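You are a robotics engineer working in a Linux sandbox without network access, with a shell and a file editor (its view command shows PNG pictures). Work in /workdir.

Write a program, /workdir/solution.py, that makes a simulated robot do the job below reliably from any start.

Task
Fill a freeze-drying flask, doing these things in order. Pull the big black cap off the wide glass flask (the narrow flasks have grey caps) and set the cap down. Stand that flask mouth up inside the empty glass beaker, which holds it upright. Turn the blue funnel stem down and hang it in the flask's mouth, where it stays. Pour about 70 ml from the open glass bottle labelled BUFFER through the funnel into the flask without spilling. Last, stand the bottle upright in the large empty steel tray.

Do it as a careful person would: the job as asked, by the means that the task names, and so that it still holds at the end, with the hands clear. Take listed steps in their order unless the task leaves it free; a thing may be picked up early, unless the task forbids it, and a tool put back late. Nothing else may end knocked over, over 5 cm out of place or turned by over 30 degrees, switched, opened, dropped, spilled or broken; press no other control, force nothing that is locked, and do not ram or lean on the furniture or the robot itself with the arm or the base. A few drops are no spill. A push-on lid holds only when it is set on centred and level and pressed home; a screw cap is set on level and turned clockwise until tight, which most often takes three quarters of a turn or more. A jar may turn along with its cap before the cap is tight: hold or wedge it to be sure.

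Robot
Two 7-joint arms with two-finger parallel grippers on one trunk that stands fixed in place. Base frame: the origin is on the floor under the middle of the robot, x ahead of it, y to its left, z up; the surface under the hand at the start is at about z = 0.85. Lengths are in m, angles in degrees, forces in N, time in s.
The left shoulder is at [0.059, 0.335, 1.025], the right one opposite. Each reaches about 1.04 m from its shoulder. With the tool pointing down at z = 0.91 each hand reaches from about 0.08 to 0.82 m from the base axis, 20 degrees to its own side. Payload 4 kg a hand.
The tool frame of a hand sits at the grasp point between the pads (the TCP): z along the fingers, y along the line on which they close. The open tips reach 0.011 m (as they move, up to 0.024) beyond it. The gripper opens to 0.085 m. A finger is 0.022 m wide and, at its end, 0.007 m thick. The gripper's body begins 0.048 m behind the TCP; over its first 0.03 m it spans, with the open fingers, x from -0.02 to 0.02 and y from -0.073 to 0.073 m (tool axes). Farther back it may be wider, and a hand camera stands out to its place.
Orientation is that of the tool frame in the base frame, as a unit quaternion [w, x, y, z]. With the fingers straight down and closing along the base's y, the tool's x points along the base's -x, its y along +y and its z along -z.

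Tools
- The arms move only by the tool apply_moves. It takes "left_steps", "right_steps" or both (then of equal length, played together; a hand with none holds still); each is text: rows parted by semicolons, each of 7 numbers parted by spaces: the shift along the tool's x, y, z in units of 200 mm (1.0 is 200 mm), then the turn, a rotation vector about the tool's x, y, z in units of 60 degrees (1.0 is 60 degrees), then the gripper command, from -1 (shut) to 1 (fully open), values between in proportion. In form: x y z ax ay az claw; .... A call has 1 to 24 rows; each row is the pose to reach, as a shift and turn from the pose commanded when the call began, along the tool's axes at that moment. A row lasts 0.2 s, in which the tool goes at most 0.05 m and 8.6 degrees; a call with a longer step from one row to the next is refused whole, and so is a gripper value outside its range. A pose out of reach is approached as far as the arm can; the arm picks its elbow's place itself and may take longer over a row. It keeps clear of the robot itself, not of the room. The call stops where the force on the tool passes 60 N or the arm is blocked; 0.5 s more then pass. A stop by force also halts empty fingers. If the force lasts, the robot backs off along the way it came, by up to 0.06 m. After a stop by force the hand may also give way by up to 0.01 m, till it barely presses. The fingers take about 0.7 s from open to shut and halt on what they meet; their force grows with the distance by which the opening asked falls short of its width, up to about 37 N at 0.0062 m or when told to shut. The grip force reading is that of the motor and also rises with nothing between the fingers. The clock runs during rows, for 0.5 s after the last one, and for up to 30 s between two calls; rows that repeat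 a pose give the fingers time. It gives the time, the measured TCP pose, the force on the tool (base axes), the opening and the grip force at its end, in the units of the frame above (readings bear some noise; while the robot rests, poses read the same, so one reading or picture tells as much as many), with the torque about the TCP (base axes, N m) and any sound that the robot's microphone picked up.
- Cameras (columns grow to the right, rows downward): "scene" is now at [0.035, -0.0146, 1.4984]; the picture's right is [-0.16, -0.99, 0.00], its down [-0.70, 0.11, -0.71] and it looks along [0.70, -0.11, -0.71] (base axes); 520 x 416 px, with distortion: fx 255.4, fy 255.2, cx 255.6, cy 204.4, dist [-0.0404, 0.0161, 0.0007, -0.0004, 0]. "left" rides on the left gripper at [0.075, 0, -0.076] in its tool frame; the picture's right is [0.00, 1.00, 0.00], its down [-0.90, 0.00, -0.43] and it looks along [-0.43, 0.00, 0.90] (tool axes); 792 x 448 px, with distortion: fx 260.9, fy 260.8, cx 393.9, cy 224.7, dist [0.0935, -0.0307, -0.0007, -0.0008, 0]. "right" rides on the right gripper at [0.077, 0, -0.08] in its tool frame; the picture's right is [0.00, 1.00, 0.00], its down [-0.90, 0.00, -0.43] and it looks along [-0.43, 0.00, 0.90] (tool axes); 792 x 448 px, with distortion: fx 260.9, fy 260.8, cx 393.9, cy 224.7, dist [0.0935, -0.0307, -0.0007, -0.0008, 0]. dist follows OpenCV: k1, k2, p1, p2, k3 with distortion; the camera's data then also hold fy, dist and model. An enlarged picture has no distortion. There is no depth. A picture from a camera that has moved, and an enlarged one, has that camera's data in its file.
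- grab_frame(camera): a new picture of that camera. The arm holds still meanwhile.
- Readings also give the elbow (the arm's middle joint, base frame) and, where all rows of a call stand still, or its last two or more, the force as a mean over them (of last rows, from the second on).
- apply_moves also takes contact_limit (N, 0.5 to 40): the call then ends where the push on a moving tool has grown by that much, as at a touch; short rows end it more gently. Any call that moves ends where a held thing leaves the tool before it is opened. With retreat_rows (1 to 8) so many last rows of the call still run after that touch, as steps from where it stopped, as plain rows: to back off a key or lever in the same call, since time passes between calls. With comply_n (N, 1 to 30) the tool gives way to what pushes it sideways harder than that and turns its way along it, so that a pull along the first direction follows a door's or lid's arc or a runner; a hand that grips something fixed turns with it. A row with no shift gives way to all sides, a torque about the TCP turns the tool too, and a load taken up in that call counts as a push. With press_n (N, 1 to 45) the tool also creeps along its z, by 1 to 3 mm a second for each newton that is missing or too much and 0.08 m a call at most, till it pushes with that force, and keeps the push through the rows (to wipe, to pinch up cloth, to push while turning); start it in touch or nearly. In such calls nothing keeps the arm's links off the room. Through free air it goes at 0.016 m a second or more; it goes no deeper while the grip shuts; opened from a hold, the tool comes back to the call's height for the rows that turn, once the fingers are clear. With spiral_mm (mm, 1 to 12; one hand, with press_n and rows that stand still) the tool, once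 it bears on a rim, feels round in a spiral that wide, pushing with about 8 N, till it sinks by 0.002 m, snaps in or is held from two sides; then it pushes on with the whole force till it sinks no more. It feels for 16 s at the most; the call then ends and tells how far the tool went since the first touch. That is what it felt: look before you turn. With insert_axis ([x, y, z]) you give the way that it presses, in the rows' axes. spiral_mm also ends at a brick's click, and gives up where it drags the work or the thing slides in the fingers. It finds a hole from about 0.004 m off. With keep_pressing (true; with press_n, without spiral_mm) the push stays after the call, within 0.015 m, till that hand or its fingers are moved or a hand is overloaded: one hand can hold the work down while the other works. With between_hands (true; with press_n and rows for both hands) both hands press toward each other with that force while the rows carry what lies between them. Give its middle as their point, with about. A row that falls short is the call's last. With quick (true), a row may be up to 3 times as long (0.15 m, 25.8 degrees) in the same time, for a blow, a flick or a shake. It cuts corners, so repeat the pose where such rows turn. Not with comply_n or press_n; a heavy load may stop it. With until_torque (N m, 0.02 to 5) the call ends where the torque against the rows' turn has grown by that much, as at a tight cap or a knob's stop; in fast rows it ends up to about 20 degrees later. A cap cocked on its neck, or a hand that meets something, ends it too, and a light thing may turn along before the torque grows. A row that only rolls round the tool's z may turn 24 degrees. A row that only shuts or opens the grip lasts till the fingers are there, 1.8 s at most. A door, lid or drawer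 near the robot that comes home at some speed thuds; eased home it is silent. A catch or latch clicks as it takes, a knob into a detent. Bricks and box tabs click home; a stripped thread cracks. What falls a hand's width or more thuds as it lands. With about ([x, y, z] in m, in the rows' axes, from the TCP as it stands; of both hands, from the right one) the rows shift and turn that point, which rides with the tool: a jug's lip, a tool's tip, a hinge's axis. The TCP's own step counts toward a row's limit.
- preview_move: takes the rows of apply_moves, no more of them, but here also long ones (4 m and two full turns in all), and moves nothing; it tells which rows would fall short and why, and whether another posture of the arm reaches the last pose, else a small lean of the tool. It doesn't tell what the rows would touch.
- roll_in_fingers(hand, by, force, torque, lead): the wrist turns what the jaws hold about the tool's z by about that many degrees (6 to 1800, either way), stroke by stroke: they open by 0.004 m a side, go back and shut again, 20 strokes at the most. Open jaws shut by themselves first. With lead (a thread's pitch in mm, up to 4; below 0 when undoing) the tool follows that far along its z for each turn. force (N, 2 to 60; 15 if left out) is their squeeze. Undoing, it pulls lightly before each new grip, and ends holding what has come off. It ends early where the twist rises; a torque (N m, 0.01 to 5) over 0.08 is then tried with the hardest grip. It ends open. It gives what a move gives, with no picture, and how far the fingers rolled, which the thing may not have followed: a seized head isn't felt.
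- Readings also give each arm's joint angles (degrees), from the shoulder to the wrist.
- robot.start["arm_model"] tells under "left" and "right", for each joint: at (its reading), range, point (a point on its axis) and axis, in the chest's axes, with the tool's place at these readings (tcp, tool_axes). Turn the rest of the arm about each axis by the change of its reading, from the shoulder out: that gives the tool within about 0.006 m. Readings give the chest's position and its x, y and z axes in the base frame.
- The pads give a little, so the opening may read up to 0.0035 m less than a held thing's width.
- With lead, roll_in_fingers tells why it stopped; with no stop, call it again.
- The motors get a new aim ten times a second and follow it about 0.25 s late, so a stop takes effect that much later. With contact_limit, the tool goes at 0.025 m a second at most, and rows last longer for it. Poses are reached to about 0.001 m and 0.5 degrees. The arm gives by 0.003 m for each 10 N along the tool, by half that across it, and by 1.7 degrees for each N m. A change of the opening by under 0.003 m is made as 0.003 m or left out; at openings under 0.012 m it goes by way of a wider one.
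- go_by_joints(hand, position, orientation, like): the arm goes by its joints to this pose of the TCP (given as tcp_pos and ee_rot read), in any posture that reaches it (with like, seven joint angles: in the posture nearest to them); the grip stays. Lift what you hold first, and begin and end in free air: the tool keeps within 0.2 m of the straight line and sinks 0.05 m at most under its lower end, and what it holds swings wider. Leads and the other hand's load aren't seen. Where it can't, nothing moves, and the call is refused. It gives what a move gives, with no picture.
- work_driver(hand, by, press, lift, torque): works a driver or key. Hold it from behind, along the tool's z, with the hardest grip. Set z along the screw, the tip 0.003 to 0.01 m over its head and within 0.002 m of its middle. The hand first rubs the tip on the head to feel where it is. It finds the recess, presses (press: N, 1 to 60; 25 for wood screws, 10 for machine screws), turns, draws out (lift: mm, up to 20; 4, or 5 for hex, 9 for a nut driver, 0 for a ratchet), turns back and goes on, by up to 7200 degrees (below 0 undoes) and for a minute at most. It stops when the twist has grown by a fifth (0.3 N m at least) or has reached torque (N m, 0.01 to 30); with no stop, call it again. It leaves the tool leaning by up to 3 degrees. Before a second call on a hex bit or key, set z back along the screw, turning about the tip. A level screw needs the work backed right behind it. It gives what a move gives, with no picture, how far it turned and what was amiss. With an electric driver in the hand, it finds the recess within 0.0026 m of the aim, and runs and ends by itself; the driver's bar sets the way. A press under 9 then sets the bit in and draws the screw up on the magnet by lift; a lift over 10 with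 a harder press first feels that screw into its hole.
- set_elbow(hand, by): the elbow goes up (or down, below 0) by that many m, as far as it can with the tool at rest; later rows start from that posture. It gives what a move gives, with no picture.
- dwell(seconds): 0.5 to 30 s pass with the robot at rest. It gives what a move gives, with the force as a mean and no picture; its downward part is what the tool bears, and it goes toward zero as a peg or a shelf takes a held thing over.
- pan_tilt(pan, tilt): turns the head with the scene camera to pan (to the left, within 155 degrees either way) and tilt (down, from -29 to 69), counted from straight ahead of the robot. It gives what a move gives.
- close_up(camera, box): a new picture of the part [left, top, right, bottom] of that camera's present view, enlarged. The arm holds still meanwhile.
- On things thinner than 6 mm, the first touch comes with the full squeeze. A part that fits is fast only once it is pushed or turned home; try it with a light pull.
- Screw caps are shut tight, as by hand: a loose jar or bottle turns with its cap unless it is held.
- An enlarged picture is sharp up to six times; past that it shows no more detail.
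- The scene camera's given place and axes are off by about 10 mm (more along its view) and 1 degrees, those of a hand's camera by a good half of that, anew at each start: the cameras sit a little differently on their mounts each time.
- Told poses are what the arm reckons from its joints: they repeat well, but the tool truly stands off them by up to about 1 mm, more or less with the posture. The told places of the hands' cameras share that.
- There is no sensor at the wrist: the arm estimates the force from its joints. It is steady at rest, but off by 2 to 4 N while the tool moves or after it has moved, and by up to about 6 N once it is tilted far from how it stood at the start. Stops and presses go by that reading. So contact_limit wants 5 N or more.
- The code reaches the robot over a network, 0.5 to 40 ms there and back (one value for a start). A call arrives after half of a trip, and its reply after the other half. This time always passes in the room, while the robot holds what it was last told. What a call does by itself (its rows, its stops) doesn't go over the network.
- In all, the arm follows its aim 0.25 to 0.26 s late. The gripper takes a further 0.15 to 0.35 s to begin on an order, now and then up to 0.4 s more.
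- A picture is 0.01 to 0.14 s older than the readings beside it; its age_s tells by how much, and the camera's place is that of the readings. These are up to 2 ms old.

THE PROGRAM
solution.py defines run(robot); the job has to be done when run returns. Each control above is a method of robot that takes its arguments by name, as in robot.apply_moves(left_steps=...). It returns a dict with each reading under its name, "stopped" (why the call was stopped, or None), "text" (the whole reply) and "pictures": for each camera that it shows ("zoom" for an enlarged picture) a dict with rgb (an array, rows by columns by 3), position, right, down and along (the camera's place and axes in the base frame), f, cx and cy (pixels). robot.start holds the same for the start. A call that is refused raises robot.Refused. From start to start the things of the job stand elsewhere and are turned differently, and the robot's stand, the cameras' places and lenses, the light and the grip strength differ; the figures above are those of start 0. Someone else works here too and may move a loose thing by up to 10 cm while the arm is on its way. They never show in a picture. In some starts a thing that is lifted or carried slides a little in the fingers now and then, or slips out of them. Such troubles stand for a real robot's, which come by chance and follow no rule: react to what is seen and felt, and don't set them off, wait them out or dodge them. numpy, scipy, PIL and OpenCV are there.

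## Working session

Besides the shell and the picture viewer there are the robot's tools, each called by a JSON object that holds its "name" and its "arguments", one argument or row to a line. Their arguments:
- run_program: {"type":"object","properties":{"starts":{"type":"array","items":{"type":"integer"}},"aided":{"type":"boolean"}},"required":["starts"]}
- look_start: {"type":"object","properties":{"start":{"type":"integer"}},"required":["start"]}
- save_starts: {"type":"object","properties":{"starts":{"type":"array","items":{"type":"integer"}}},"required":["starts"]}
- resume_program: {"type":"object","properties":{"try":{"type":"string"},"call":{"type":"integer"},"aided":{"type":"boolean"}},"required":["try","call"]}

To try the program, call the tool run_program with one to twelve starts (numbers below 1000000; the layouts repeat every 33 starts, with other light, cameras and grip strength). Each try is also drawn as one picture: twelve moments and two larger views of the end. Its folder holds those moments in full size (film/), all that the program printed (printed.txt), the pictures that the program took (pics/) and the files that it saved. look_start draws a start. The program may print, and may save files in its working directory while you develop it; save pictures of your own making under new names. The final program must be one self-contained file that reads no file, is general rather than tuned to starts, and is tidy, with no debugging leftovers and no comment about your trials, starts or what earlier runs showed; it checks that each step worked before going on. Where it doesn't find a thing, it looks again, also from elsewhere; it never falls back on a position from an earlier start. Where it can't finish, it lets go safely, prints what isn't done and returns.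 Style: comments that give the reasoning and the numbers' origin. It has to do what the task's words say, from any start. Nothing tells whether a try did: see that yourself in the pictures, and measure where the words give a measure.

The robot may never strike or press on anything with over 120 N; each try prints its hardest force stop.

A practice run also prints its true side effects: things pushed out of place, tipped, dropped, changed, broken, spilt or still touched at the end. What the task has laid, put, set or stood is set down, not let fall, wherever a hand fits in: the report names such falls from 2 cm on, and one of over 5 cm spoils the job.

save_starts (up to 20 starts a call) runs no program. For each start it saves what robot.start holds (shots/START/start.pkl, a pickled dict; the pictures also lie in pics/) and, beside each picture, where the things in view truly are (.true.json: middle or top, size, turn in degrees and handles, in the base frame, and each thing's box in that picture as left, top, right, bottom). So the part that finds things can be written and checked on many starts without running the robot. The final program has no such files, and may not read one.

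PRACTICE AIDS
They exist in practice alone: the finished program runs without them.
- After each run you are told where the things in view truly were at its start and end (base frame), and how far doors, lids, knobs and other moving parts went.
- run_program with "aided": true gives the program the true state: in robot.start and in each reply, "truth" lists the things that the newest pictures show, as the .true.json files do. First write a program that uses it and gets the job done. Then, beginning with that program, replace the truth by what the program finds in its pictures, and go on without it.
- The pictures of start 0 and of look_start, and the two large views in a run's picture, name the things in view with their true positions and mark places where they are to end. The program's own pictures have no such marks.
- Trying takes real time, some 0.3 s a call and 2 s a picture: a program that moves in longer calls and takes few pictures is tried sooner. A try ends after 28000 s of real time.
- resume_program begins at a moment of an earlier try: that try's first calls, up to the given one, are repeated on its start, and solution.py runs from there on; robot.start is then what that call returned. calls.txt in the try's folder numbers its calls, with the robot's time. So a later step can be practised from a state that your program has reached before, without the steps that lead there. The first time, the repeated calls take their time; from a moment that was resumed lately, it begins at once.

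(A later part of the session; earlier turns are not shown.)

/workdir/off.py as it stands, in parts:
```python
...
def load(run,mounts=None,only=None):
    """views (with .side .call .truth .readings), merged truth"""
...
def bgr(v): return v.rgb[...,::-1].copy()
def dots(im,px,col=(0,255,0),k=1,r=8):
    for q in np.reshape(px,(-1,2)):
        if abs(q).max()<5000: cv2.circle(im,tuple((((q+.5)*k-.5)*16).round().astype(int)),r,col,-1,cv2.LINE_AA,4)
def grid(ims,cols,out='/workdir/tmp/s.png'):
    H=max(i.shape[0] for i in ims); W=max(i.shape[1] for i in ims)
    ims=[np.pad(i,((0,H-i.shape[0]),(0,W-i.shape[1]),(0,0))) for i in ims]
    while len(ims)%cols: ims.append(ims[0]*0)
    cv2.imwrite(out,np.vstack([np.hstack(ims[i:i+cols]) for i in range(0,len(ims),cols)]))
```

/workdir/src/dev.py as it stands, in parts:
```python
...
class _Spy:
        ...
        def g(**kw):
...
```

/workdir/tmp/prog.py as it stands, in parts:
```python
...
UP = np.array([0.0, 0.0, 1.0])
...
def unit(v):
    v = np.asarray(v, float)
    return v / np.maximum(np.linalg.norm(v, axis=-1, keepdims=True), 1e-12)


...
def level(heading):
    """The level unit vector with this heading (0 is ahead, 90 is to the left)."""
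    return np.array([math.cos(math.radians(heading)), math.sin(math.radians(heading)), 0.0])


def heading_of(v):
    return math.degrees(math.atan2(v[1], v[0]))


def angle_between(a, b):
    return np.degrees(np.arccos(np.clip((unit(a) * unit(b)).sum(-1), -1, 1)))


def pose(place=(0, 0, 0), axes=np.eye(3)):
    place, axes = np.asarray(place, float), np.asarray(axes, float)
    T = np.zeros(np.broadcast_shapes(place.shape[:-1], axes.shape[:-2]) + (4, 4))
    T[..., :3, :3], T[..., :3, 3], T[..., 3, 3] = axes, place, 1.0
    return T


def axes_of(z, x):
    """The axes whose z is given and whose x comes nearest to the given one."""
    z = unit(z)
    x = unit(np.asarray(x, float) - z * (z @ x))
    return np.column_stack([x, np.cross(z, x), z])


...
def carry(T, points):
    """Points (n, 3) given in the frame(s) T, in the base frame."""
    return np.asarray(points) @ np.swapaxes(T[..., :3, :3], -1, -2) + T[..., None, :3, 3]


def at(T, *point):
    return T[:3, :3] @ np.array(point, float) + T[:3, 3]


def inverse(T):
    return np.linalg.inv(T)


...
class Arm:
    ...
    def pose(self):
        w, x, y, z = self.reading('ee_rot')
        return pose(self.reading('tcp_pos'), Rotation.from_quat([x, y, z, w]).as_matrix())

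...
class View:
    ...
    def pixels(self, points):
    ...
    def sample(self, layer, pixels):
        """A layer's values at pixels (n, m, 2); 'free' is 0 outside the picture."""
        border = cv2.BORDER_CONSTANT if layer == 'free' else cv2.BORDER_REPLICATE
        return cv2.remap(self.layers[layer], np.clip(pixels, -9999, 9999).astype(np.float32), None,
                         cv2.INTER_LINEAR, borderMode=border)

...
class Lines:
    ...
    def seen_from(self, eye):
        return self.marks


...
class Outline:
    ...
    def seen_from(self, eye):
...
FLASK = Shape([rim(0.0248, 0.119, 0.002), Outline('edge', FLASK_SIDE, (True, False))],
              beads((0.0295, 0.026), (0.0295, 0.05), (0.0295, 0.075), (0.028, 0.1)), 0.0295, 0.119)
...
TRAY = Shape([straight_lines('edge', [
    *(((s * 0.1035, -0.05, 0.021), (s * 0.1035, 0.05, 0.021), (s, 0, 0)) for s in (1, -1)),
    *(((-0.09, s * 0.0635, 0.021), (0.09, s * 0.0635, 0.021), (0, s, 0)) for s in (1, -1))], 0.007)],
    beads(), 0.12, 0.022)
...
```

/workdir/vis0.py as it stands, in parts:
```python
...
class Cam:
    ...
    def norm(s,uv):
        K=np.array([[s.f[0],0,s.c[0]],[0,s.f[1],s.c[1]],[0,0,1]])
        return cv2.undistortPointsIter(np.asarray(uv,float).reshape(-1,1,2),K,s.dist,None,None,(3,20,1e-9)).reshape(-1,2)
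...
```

View /workdir/tmp/s.png

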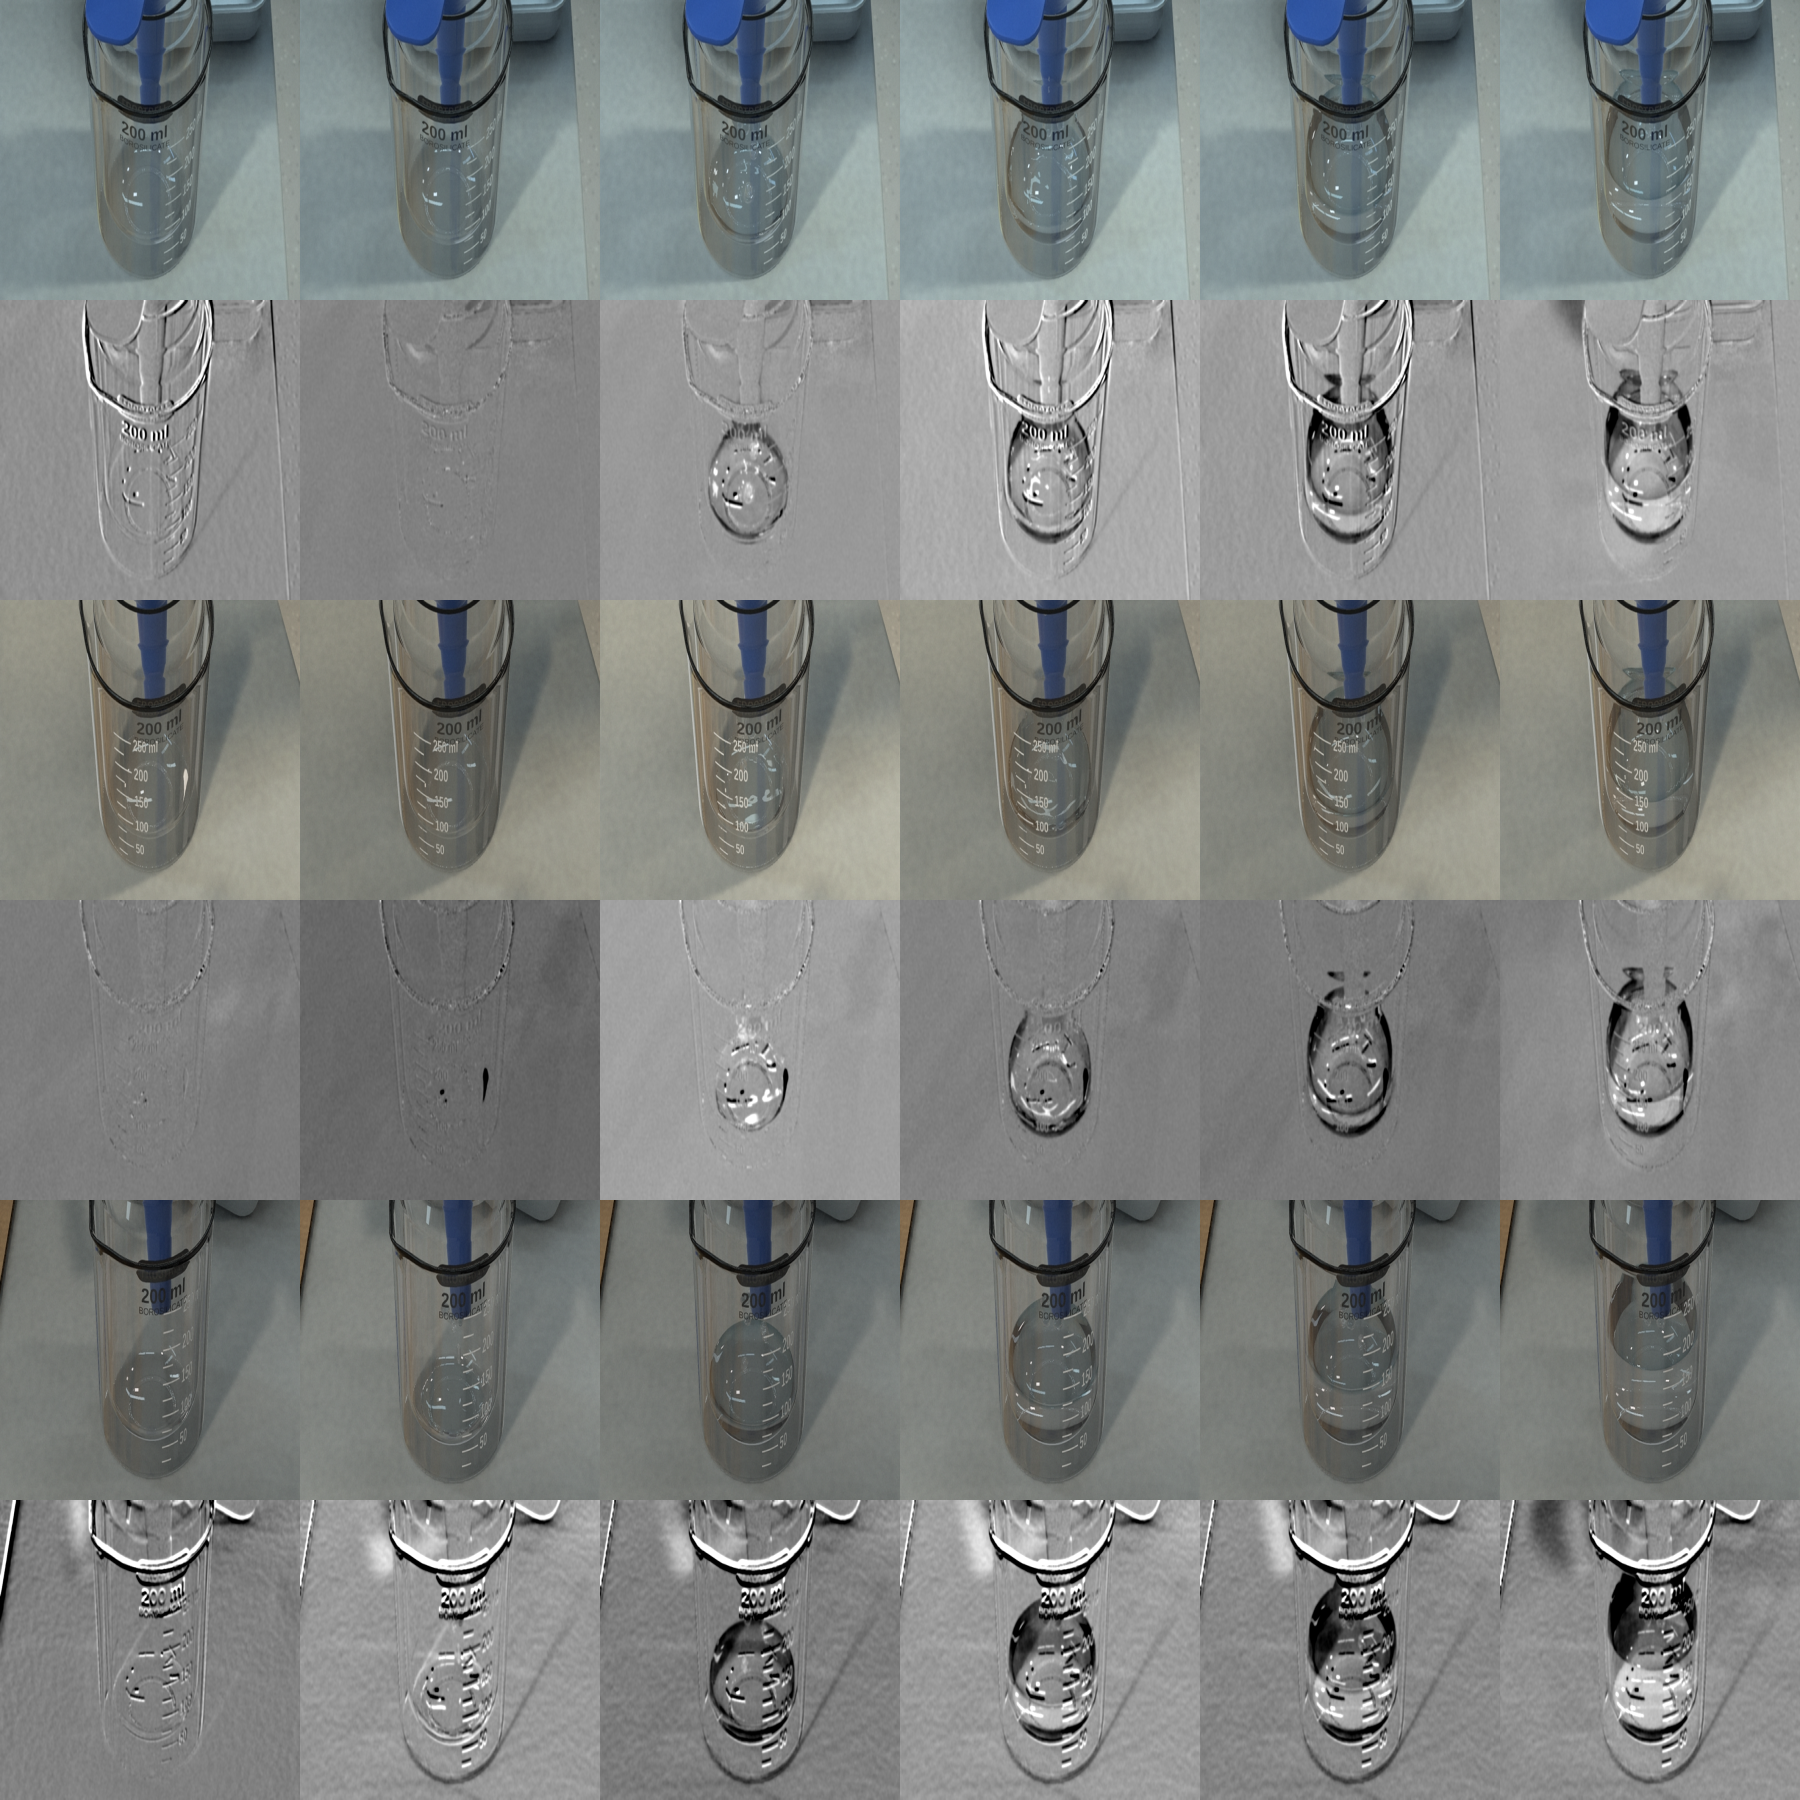

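```bash
cd /workdir && cat > t_lev.py <<'E'
from off import *
rows=[]
for run in('014_start0','014_start1','014_start2'):
    L=pickle.load(open(f'runs/{run}/log.pkl','rb')); M=[e['mounts'] for e in L if 'mounts' in e][-1]
    idx=[i for i,e in enumerate(L,1) if e['call']=='close_up' and i>140]
    V,T=load(run,M,[idx[k] for k in(0,9,10,12,13)]); c=np.array([*T['wide glass flask']['centre'][:2],.854]); ims=[]
    print(run,V[0].eye-c)
    for k,v in enumerate(V[1:]):
        im=bgr(v).astype(np.float32); im=np.clip((im-im.mean())*2.2+128,0,255).astype(np.uint8)
        if k==3:
            h=heading_of(v.eye-c)
            for z in np.arange(0,.061,.01): dots(im,v.pixels(c+UP*z+np.array([level(h+a) for a in range(-90,91,10)])*.0275),r=14)
        ims.append(im[:,171:621])
    rows+=ims
grid(rows,4)
E
python t_lev.py
```

```text
014_start0 [0.0014 0.2386 0.3402]
014_start1 [0.0569 0.2278 0.3339]
014_start2 [0.0046 0.3432 0.336 ]
```

View /workdir/tmp/s.png

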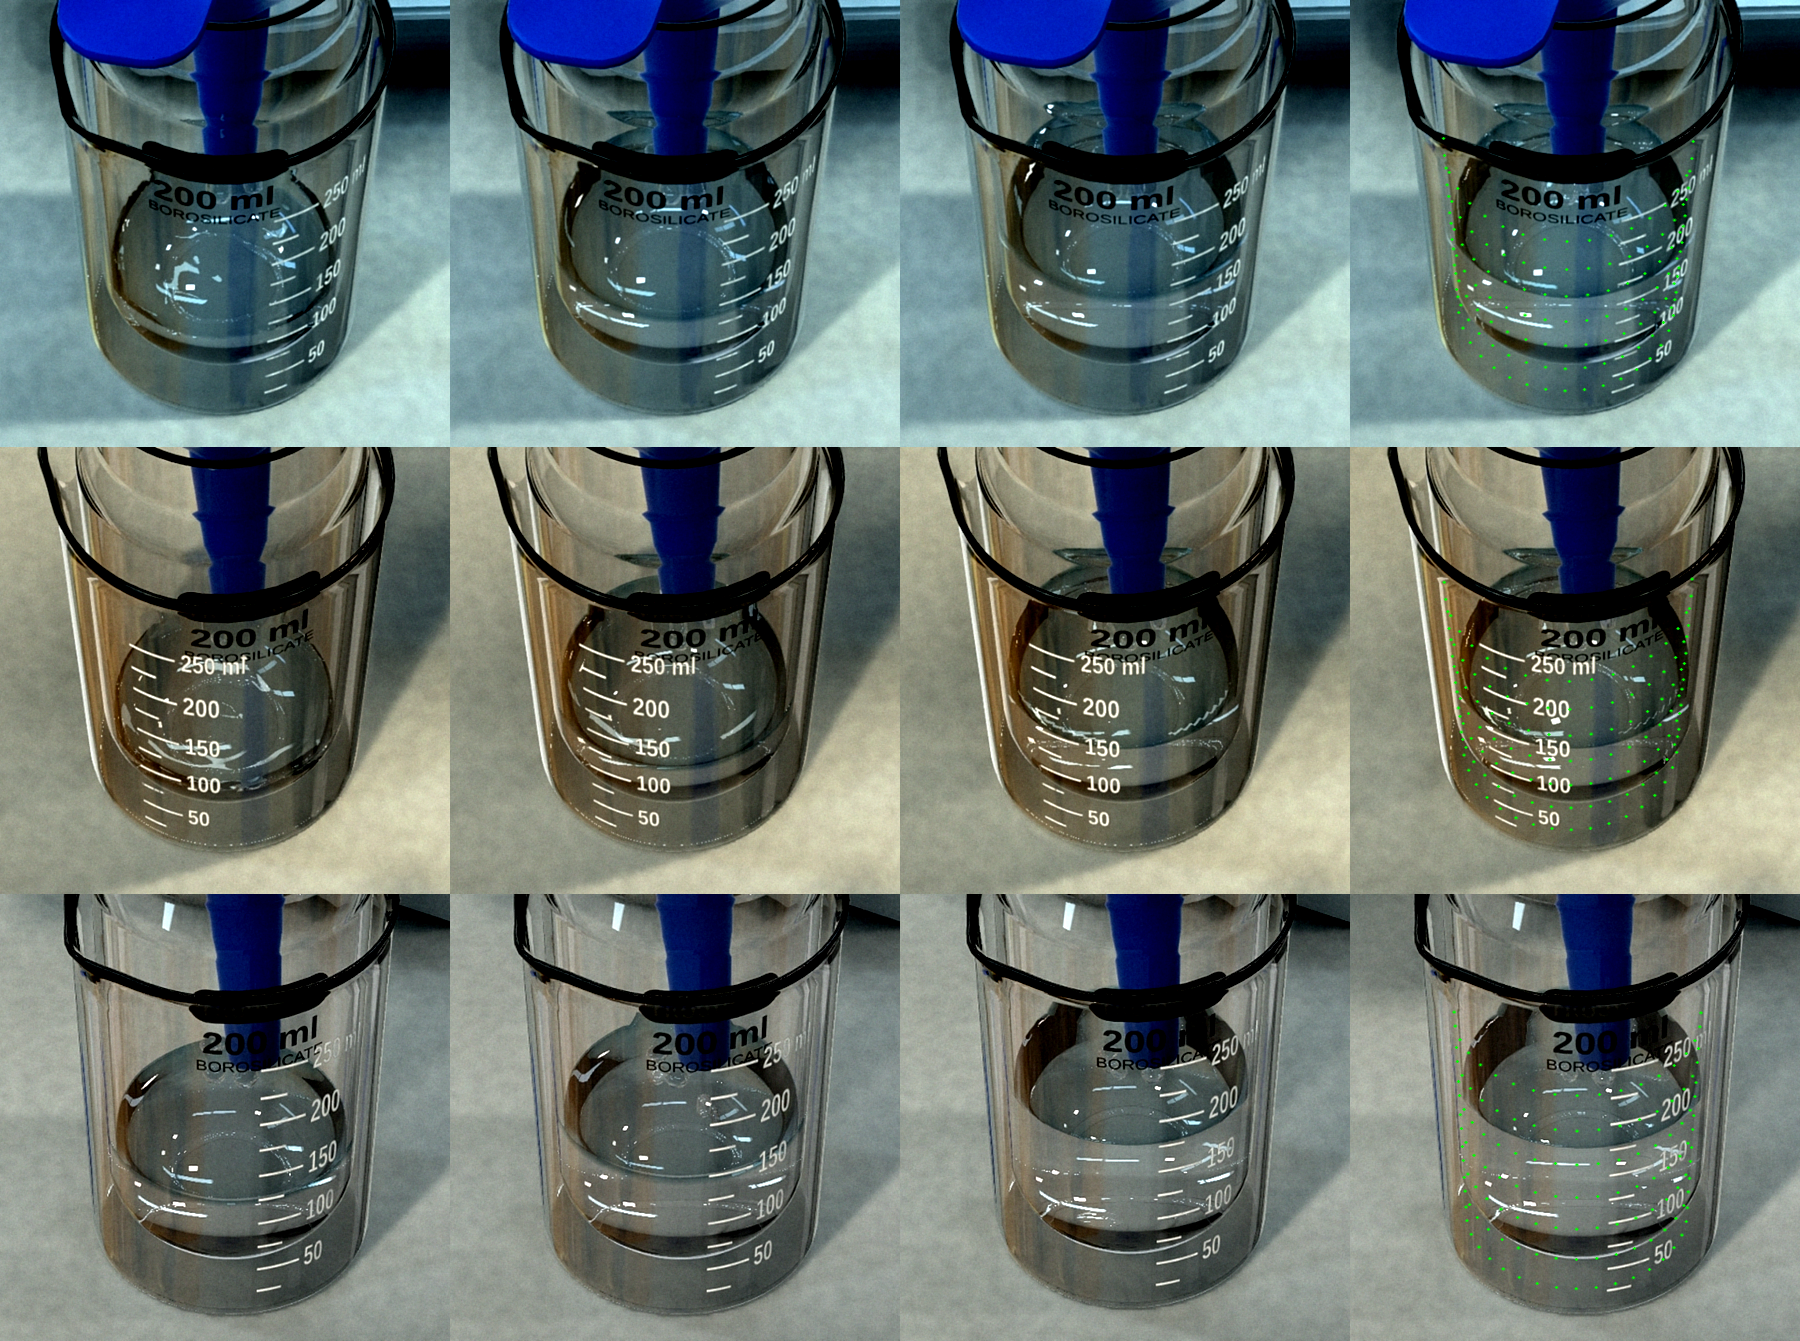

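```bash
cd /workdir && cat > t_lev2.py <<'E'
from off import *
import matplotlib; matplotlib.use('Agg'); import matplotlib.pyplot as plt
runs=sys.argv[1:]
fig,ax=plt.subplots(len(runs),2,figsize=(18,4.2*len(runs)),gridspec_kw=dict(width_ratios=[3,1]),squeeze=False)
zs=np.arange(0,.07,.00025); az=np.arange(-60,61,1.5)
for n,run in enumerate(runs):
    L=pickle.load(open(f'runs/{run}/log.pkl','rb')); M=[e['mounts'] for e in L if 'mounts' in e][-1]
    idx=[i for i,e in enumerate(L,1) if e['call']=='close_up' and i>140]
    V,T=load(run,M,idx); c=np.array([*T['wide glass flask']['centre'][:2],.854]); h=heading_of(V[0].eye-c)
    W=c+zs[:,None,None]*UP+np.array([level(h+a) for a in az])*.0275
    U=[v.sample('grey',v.pixels(W)) for v in V]; D=[u-U[0] for u in U]; D=[d-np.median(d[:20]) for d in D]
    ax[n,0].imshow(np.hstack(D[5:]),cmap='gray',vmin=-.3,vmax=.3,origin='lower',extent=(5,len(D),0,70),aspect='auto')
    for k,d in enumerate(D[5:],5):
        s=np.median(-gaussian_filter1d(d,2.5,axis=0,order=1),1)*2.5*2.5
        ax[n,1].plot(s,zs*1000,label=str(k))
    ax[n,1].grid(); ax[n,1].legend(fontsize=7)
plt.tight_layout(); plt.savefig('tmp/s.png',dpi=90)
E
python t_lev2.py 014_start{0,1,2}
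```

```text
Traceback (most recent call last):
  File "/workdir/t_lev2.py", line 2, in <module>
    import matplotlib; matplotlib.use('Agg'); import matplotlib.pyplot as plt
    ^^^^^^^^^^^^^^^^^
ModuleNotFoundError: No module named 'matplotlib'
```

View /workdir/tmp/s.png

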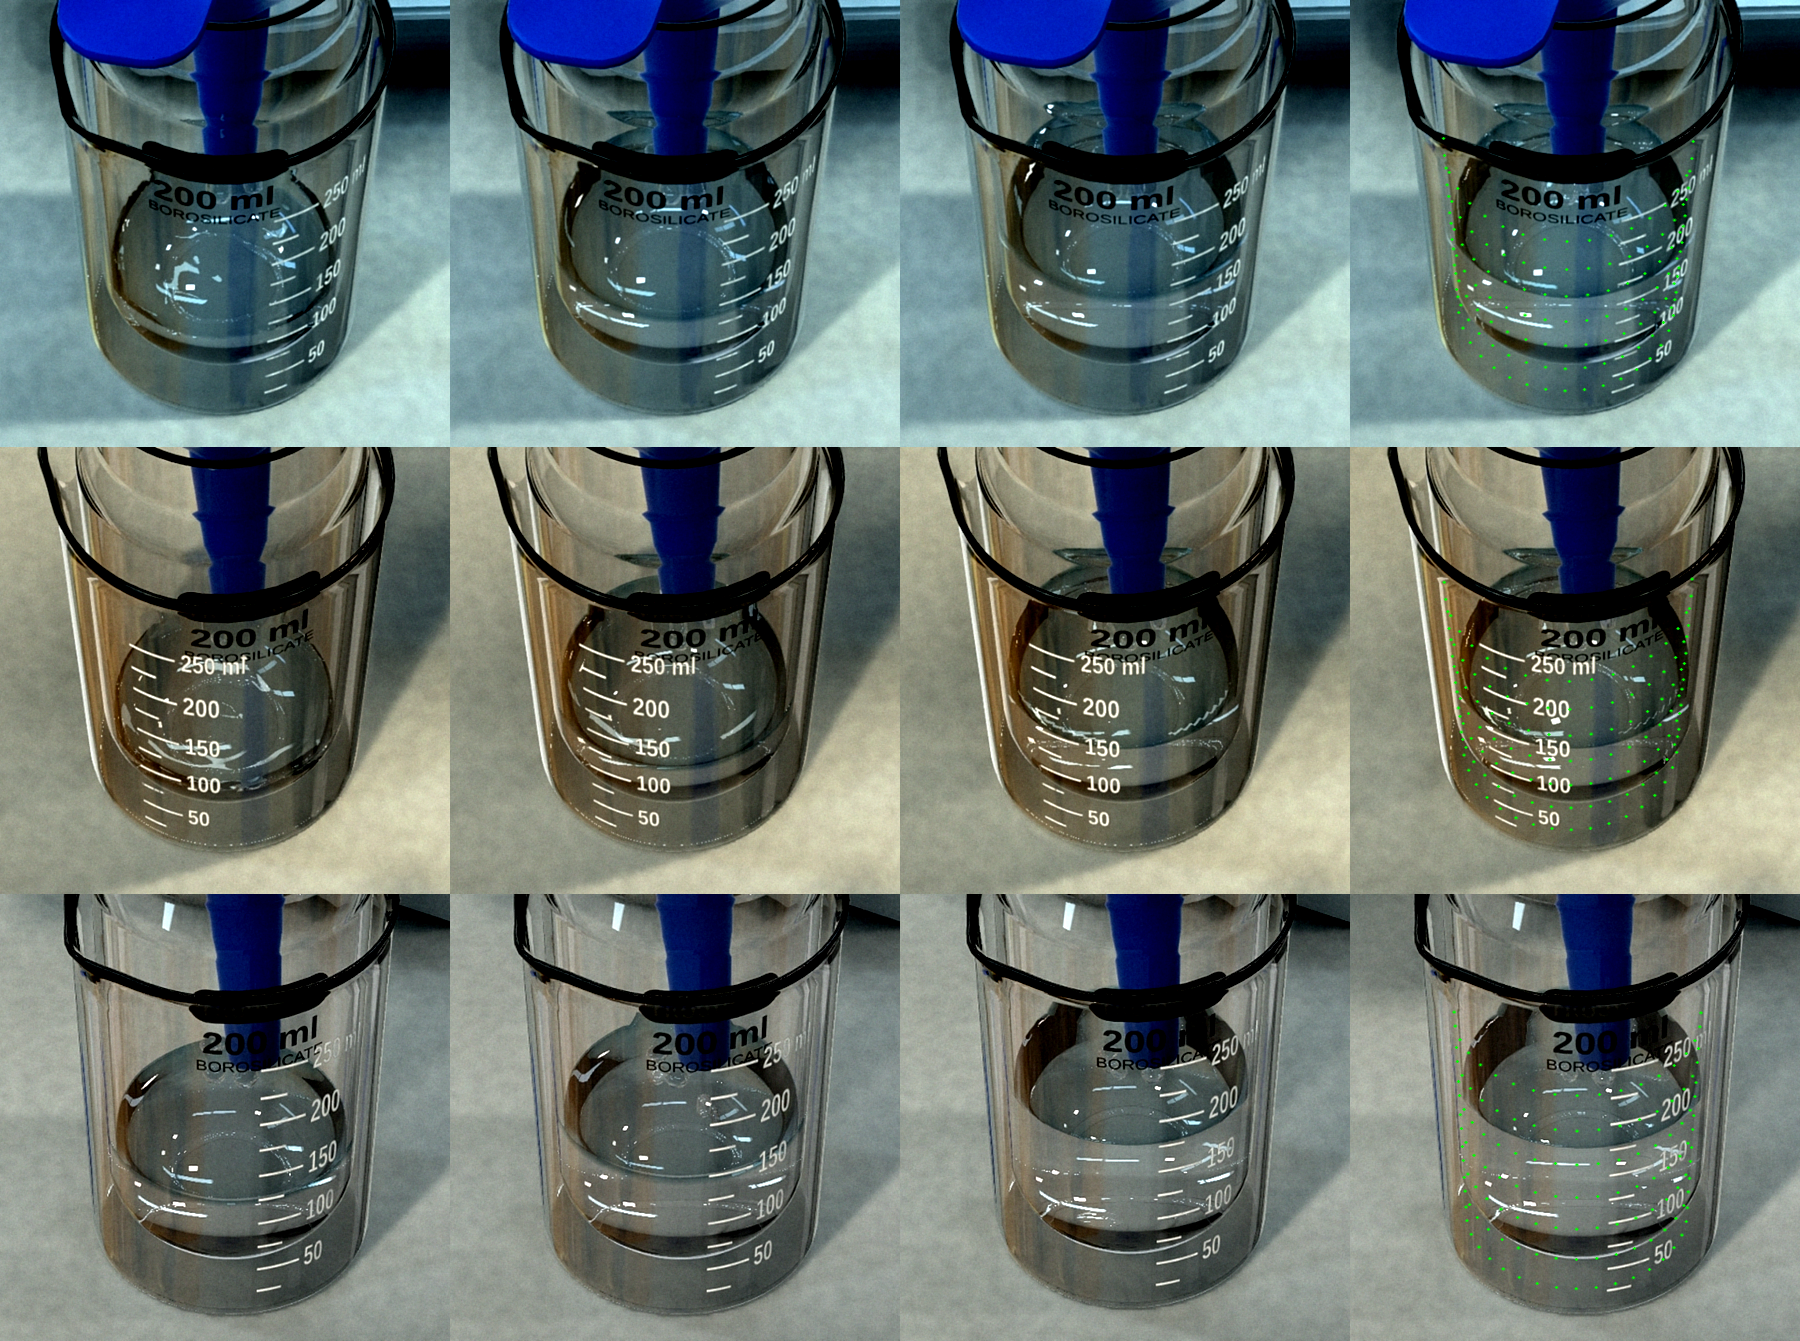

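```bash
cd /workdir && cat > t_lev2.py <<'E'
from off import *
from scipy.signal import find_peaks
runs=sys.argv[1:]; rows=[]
zs=np.arange(0,.07,.00025); az=np.arange(-60,61,1.0)
for n,run in enumerate(runs):
    L=pickle.load(open(f'runs/{run}/log.pkl','rb')); M=[e['mounts'] for e in L if 'mounts' in e][-1]
    idx=[i for i,e in enumerate(L,1) if e['call']=='close_up' and i>140]
    V,T=load(run,M,idx); c=np.array([*T['wide glass flask']['centre'][:2],.854]); h=heading_of(V[0].eye-c)
    W=c+zs[:,None,None]*UP+np.array([level(h+a) for a in az])*.0275
    U=[v.sample('grey',v.pixels(W)) for v in V]; D=[u-U[0] for u in U]; D=[d-np.median(d[:20]) for d in D]; ims=[]
    for k,d in enumerate(D[6:],6):
        s=np.median(-gaussian_filter1d(d,2.5,axis=0,order=1),1)*2.5*2.5
        im=np.clip(128+400*d,0,255).astype(np.uint8); im=cv2.cvtColor(np.pad(im,((0,0),(0,70))),8)
        cv2.polylines(im,[np.column_stack([150+s*150,np.arange(len(s))]).astype(np.int32)],False,(0,255,0)); ims.append(im[::-1])
        print(run,k,[(round(zs[i]*1000,1),round(float(s[i]),2)) for i in find_peaks(s,height=.03)[0]])
    rows.append(np.hstack(ims))
grid(rows,1)
E
python t_lev2.py 014_start{0,1,2} | sed 's/np.float64//g'
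```

```text
014_start0 6 []
014_start0 7 []
014_start0 8 [((15.8), 0.09), ((16.2), 0.09), ((17.0), 0.12)]
014_start0 9 [((13.2), 0.12), ((15.0), 0.05), ((15.5), 0.05), ((22.2), 0.04), ((23.2), 0.07)]
014_start0 10 [((12.2), 0.12), ((13.0), 0.12), ((15.2), 0.04), ((30.5), 0.1)]
014_start0 11 [((13.0), 0.12), ((15.2), 0.04), ((35.8), 0.09), ((36.5), 0.09)]
014_start0 12 [((13.0), 0.12), ((15.5), 0.05), ((37.2), 0.08)]
014_start0 13 [((13.0), 0.13), ((15.2), 0.05), ((39.0), 0.14)]
014_start1 6 []
014_start1 7 []
014_start1 8 [((17.0), 0.07)]
014_start1 9 [((13.2), 0.11), ((15.0), 0.06), ((15.5), 0.06), ((19.0), 0.08)]
014_start1 10 [((13.0), 0.1), ((14.5), 0.07), ((15.5), 0.07), ((25.2), 0.09), ((26.2), 0.1), ((26.8), 0.11)]
014_start1 11 [((13.0), 0.11), ((15.0), 0.07), ((15.5), 0.07), ((32.8), 0.08), ((33.2), 0.08)]
014_start1 12 [((13.2), 0.12), ((15.5), 0.07), ((32.2), 0.03), ((34.2), 0.11)]
014_start1 13 [((13.2), 0.12), ((14.2), 0.07), ((15.2), 0.07), ((34.2), 0.12)]
014_start2 6 []
014_start2 7 []
014_start2 8 [((11.5), 0.18), ((18.2), 0.04), ((18.8), 0.04)]
014_start2 9 [((11.8), 0.19), ((27.8), 0.11), ((29.0), 0.05), ((49.5), 0.03)]
014_start2 10 [((11.5), 0.19), ((12.0), 0.18), ((34.5), 0.12), ((37.2), 0.05), ((49.0), 0.03)]
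014_start2 11 [((11.5), 0.18), ((29.0), 0.03), ((43.0), 0.11), ((46.0), 0.05), ((49.2), 0.03)]
014_start2 12 [((11.2), 0.19), ((40.8), 0.03), ((44.8), 0.19)]
014_start2 13 [((11.2), 0.19), ((11.8), 0.19), ((44.8), 0.17)]
```

View /workdir/tmp/s.png

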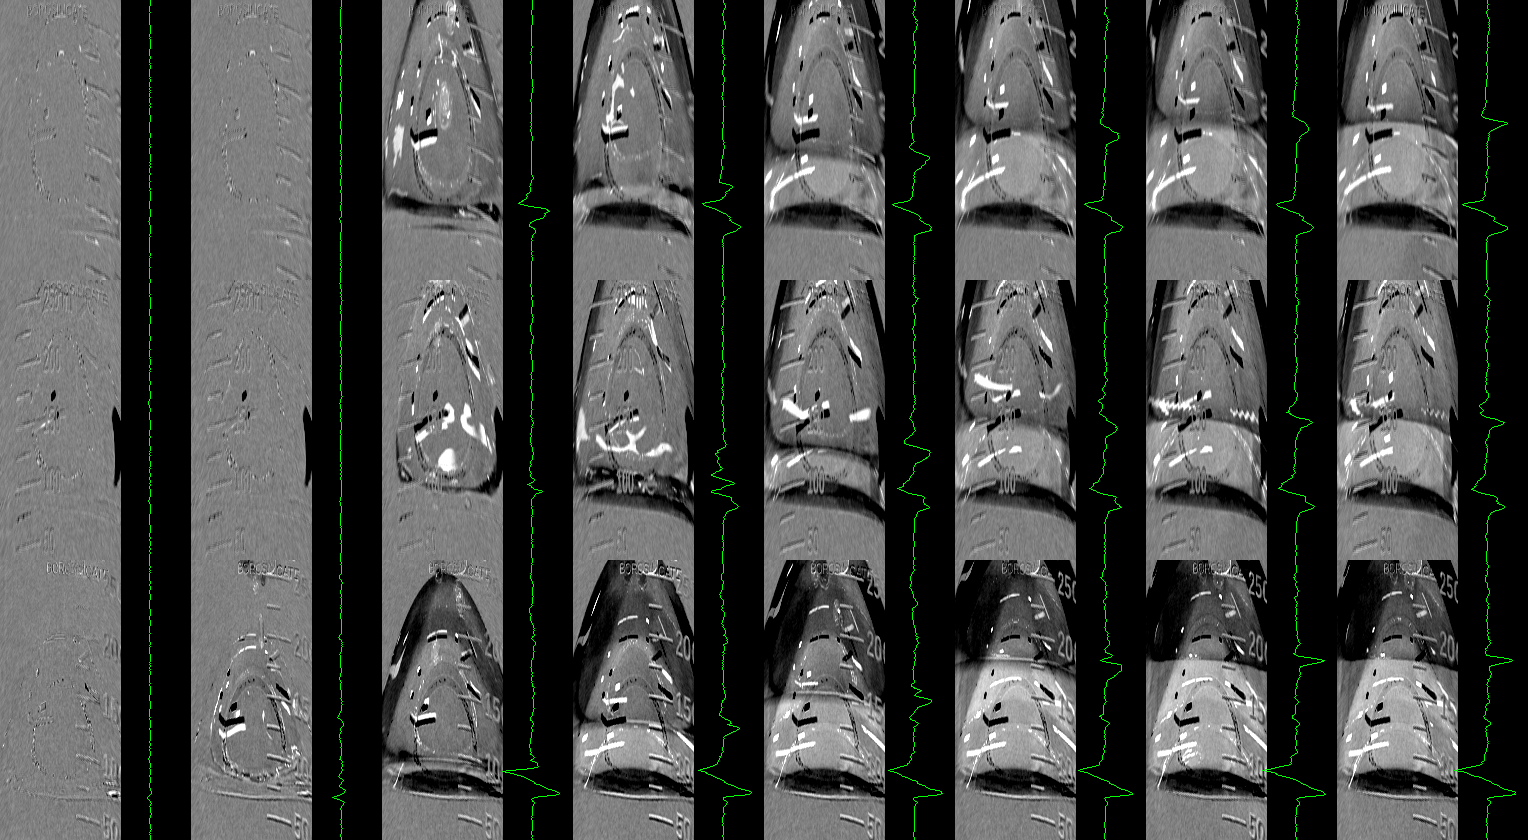

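```bash
cd /workdir && cat > t_lev3.py <<'E'
from off import *
from scipy.signal import find_peaks
zs=np.arange(-.004,.07,.00025); az=np.arange(-50,51,1.0); rows=[]
for run in sys.argv[1:]:
    L=pickle.load(open(f'runs/{run}/log.pkl','rb')); M=[e['mounts'] for e in L if 'mounts' in e][-1]; F=[f for f in L[0]['fits'] if f['name']=='BOTTLE' and f['by']=='settle']
    ims=[]
    for f in F[:2]+F[-1:]:
        for v in load(run,M,f['views'])[0]:
            c=f['T'][:3,3]; h=heading_of(v.eye-c); el=90-angle_between(v.eye-c-.0325*level(h)-UP*.02,UP)
            im=bgr(v); 
            px=v.pixels(c+UP*.03); s=.05*v.focal[0]/np.linalg.norm(v.eye-c-UP*.03); k=200/s; A=np.array([[k,0,200-k*px[0]],[0,k,200-k*px[1]]]); im=cv2.warpAffine(im,A,(400,400),flags=cv2.INTER_CUBIC)
            im=np.clip((im-im.mean())*1.8+128,0,255).astype(np.uint8)
            for z in np.arange(0,.061,.01): dots(im,v.pixels(c+UP*z+np.array([level(h+a) for a in range(-90,91,15)])*.0325)@A[:,:2].T+A[:,2],r=16)
            u=v.sample('grey',v.pixels(c+zs[:,None,None]*UP+np.array([level(h+a) for a in az])*.0325)); s=np.median(-gaussian_filter1d(u,2.5,axis=0,order=1),1)*6.25
            print(run,v.call,'el %.0f'%el,[(round(float(zs[i])*1000,1),round(float(s[i]),2)) for i in find_peaks(s,height=.03,distance=8)[0]]); ims.append(im)
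    rows+=ims
grid(rows,4)
E
python t_lev3.py 014_start{0,1,2}
```

```text
014_start0 144 el 67 [(31.8, 0.04)]
014_start0 146 el 64 [(33.8, 0.03)]
014_start0 273 el 57 []
014_start0 274 el 64 [(8.8, 0.08), (18.5, 0.08), (43.5, 0.03)]
014_start1 143 el 67 [(31.3, 0.04)]
014_start1 145 el 63 [(32.5, 0.09)]
014_start1 217 el 58 [(13.3, 0.06), (65.0, 0.08)]
014_start1 218 el 66 [(8.8, 0.07)]
014_start2 166 el 66 [(39.5, 0.04)]
014_start2 168 el 63 [(40.5, 0.07), (45.5, 0.05)]
014_start2 241 el 57 [(11.5, 0.06)]
014_start2 242 el 62 [(11.0, 0.1)]
```

View /workdir/tmp/s.png

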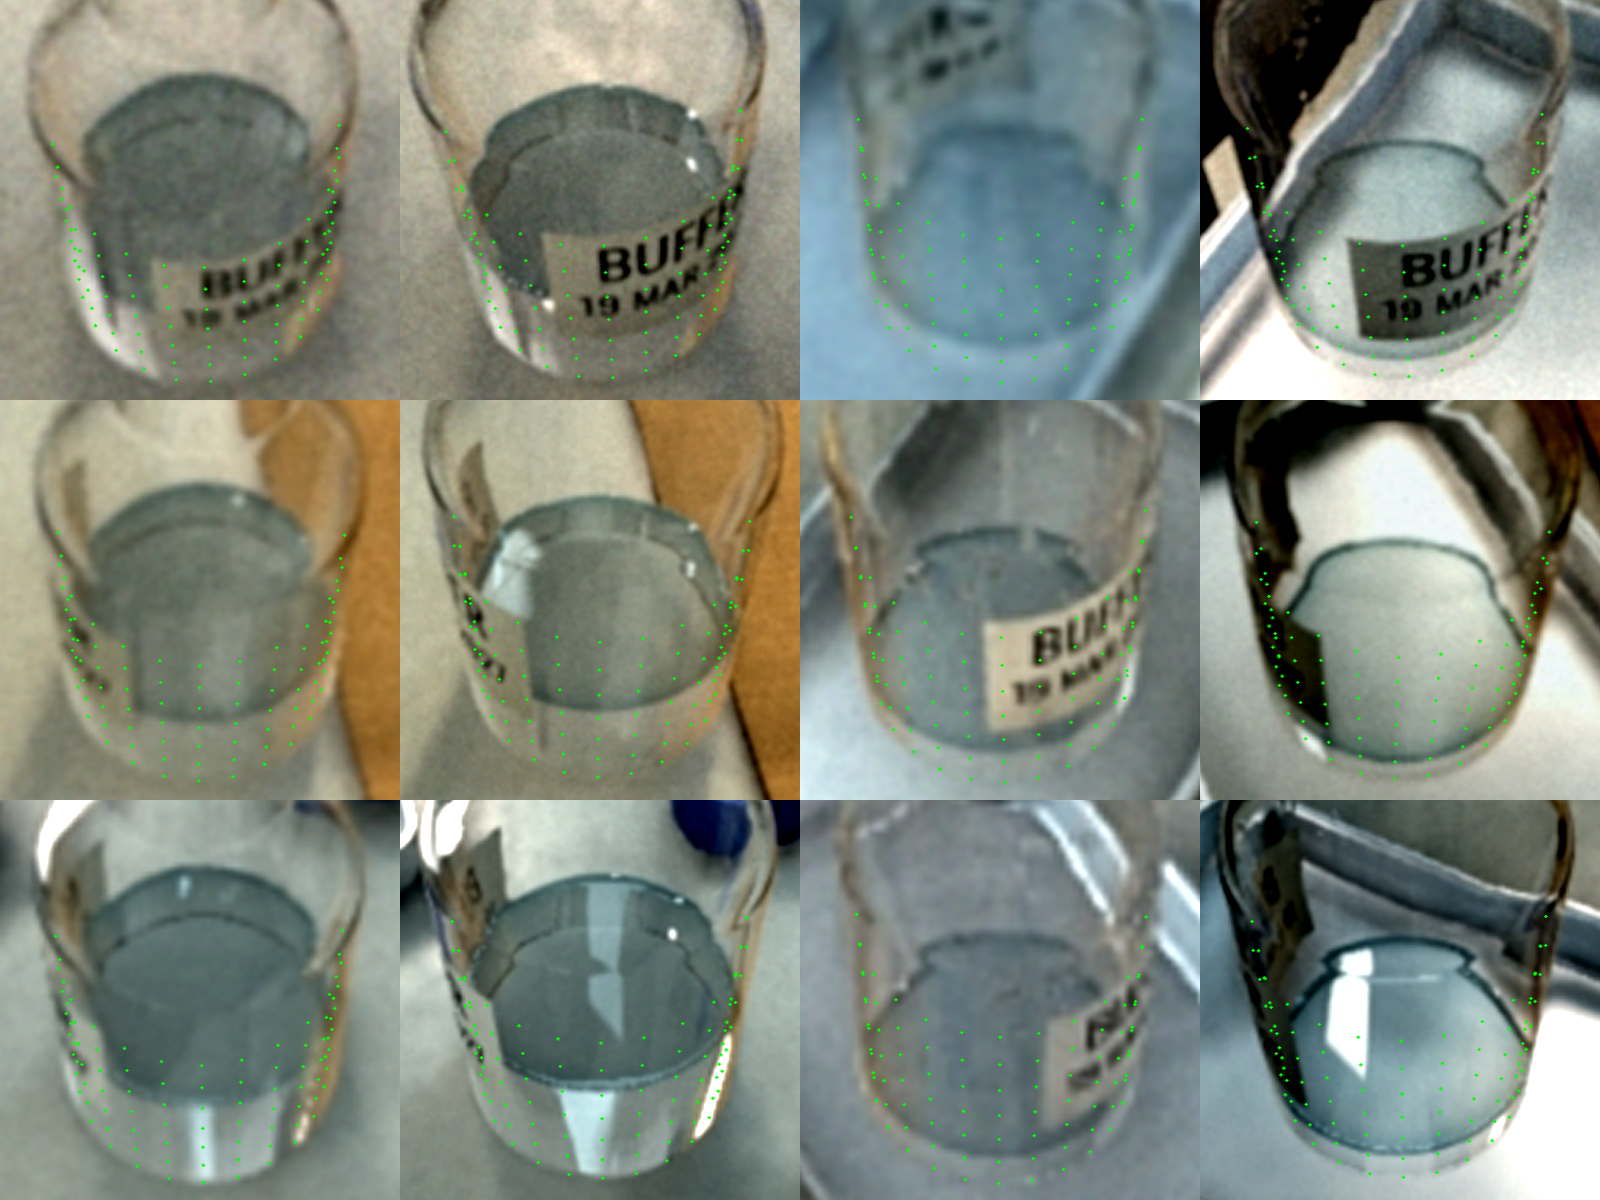

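```bash
cd /workdir && cat > t_prof.py <<'E'
from off import *
ims=[]
for run,k in(('014_start0',10),('014_start1',10),('014_start2',16)):
    L=pickle.load(open(f'runs/{run}/log.pkl','rb')); M=[e['mounts'] for e in L if 'mounts' in e][-1]; f=L[0]['fits'][k]
    v=load(run,M,f['views'][:1])[0][0]; c=np.array(v.truth['wide glass flask']['centre']); top=at(f['T'],0,0,.119); ax=unit(top-c)
    print(np.linalg.norm(top-c),angle_between(ax,UP),v.truth['wide glass flask']['tilt'],90-angle_between(v.eye-c,UP))
    T=pose(c-ax*.0595,axes_of(ax,[1,0,0])); px=v.pixels(at(T,0,0,.012)); s=.04*v.focal[0]/np.linalg.norm(v.eye-c); kk=270/s; A=np.array([[kk,0,270-kk*px[0]],[0,kk,270-kk*px[1]]])
    im=cv2.warpAffine(bgr(v),A,(540,540),flags=cv2.INTER_CUBIC); im=np.clip((im-im.mean())*1.8+128,0,255).astype(np.uint8)
    dots(im,v.pixels(carry(T,FLASK.parts[1].seen_from(at(inverse(T),*v.eye))[0]))@A[:,:2].T+A[:,2],r=16); ims.append(im)
for run,k in(('014_start0',45),('014_start1',108),('014_start2',39)):
    L=pickle.load(open(f'runs/{run}/log.pkl','rb')); M=[e['mounts'] for e in L if 'mounts' in e][-1]; f=L[0]['fits'][k]
    v=load(run,M,f['views'][:1])[0][0]; T=f['T']; g=np.mgrid[-.135:.135:.0005,-.135:.135:.0005].transpose(1,2,0)
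    px=v.pixels(carry(T,np.dstack([g,np.full(g.shape[:2],.021)]).reshape(-1,3))).reshape(*g.shape).astype(np.float32); im=cv2.remap(bgr(v),px,None,cv2.INTER_CUBIC); im=np.clip((im-im.mean())*1.8+128,0,255).astype(np.uint8)
    dots(im,(TRAY.parts[0].marks[0][:,1::-1]+.135)/.0005,r=16); ims.append(im)
grid(ims,3)
E
python t_prof.py
```

```text
0.0590112235418207 4.55124011823044 5 14.982424496270283
0.05779089543607847 5.330264749819235 5 14.220412615551211
0.058461675760474965 4.152267175249826 5 13.371884628924903
```

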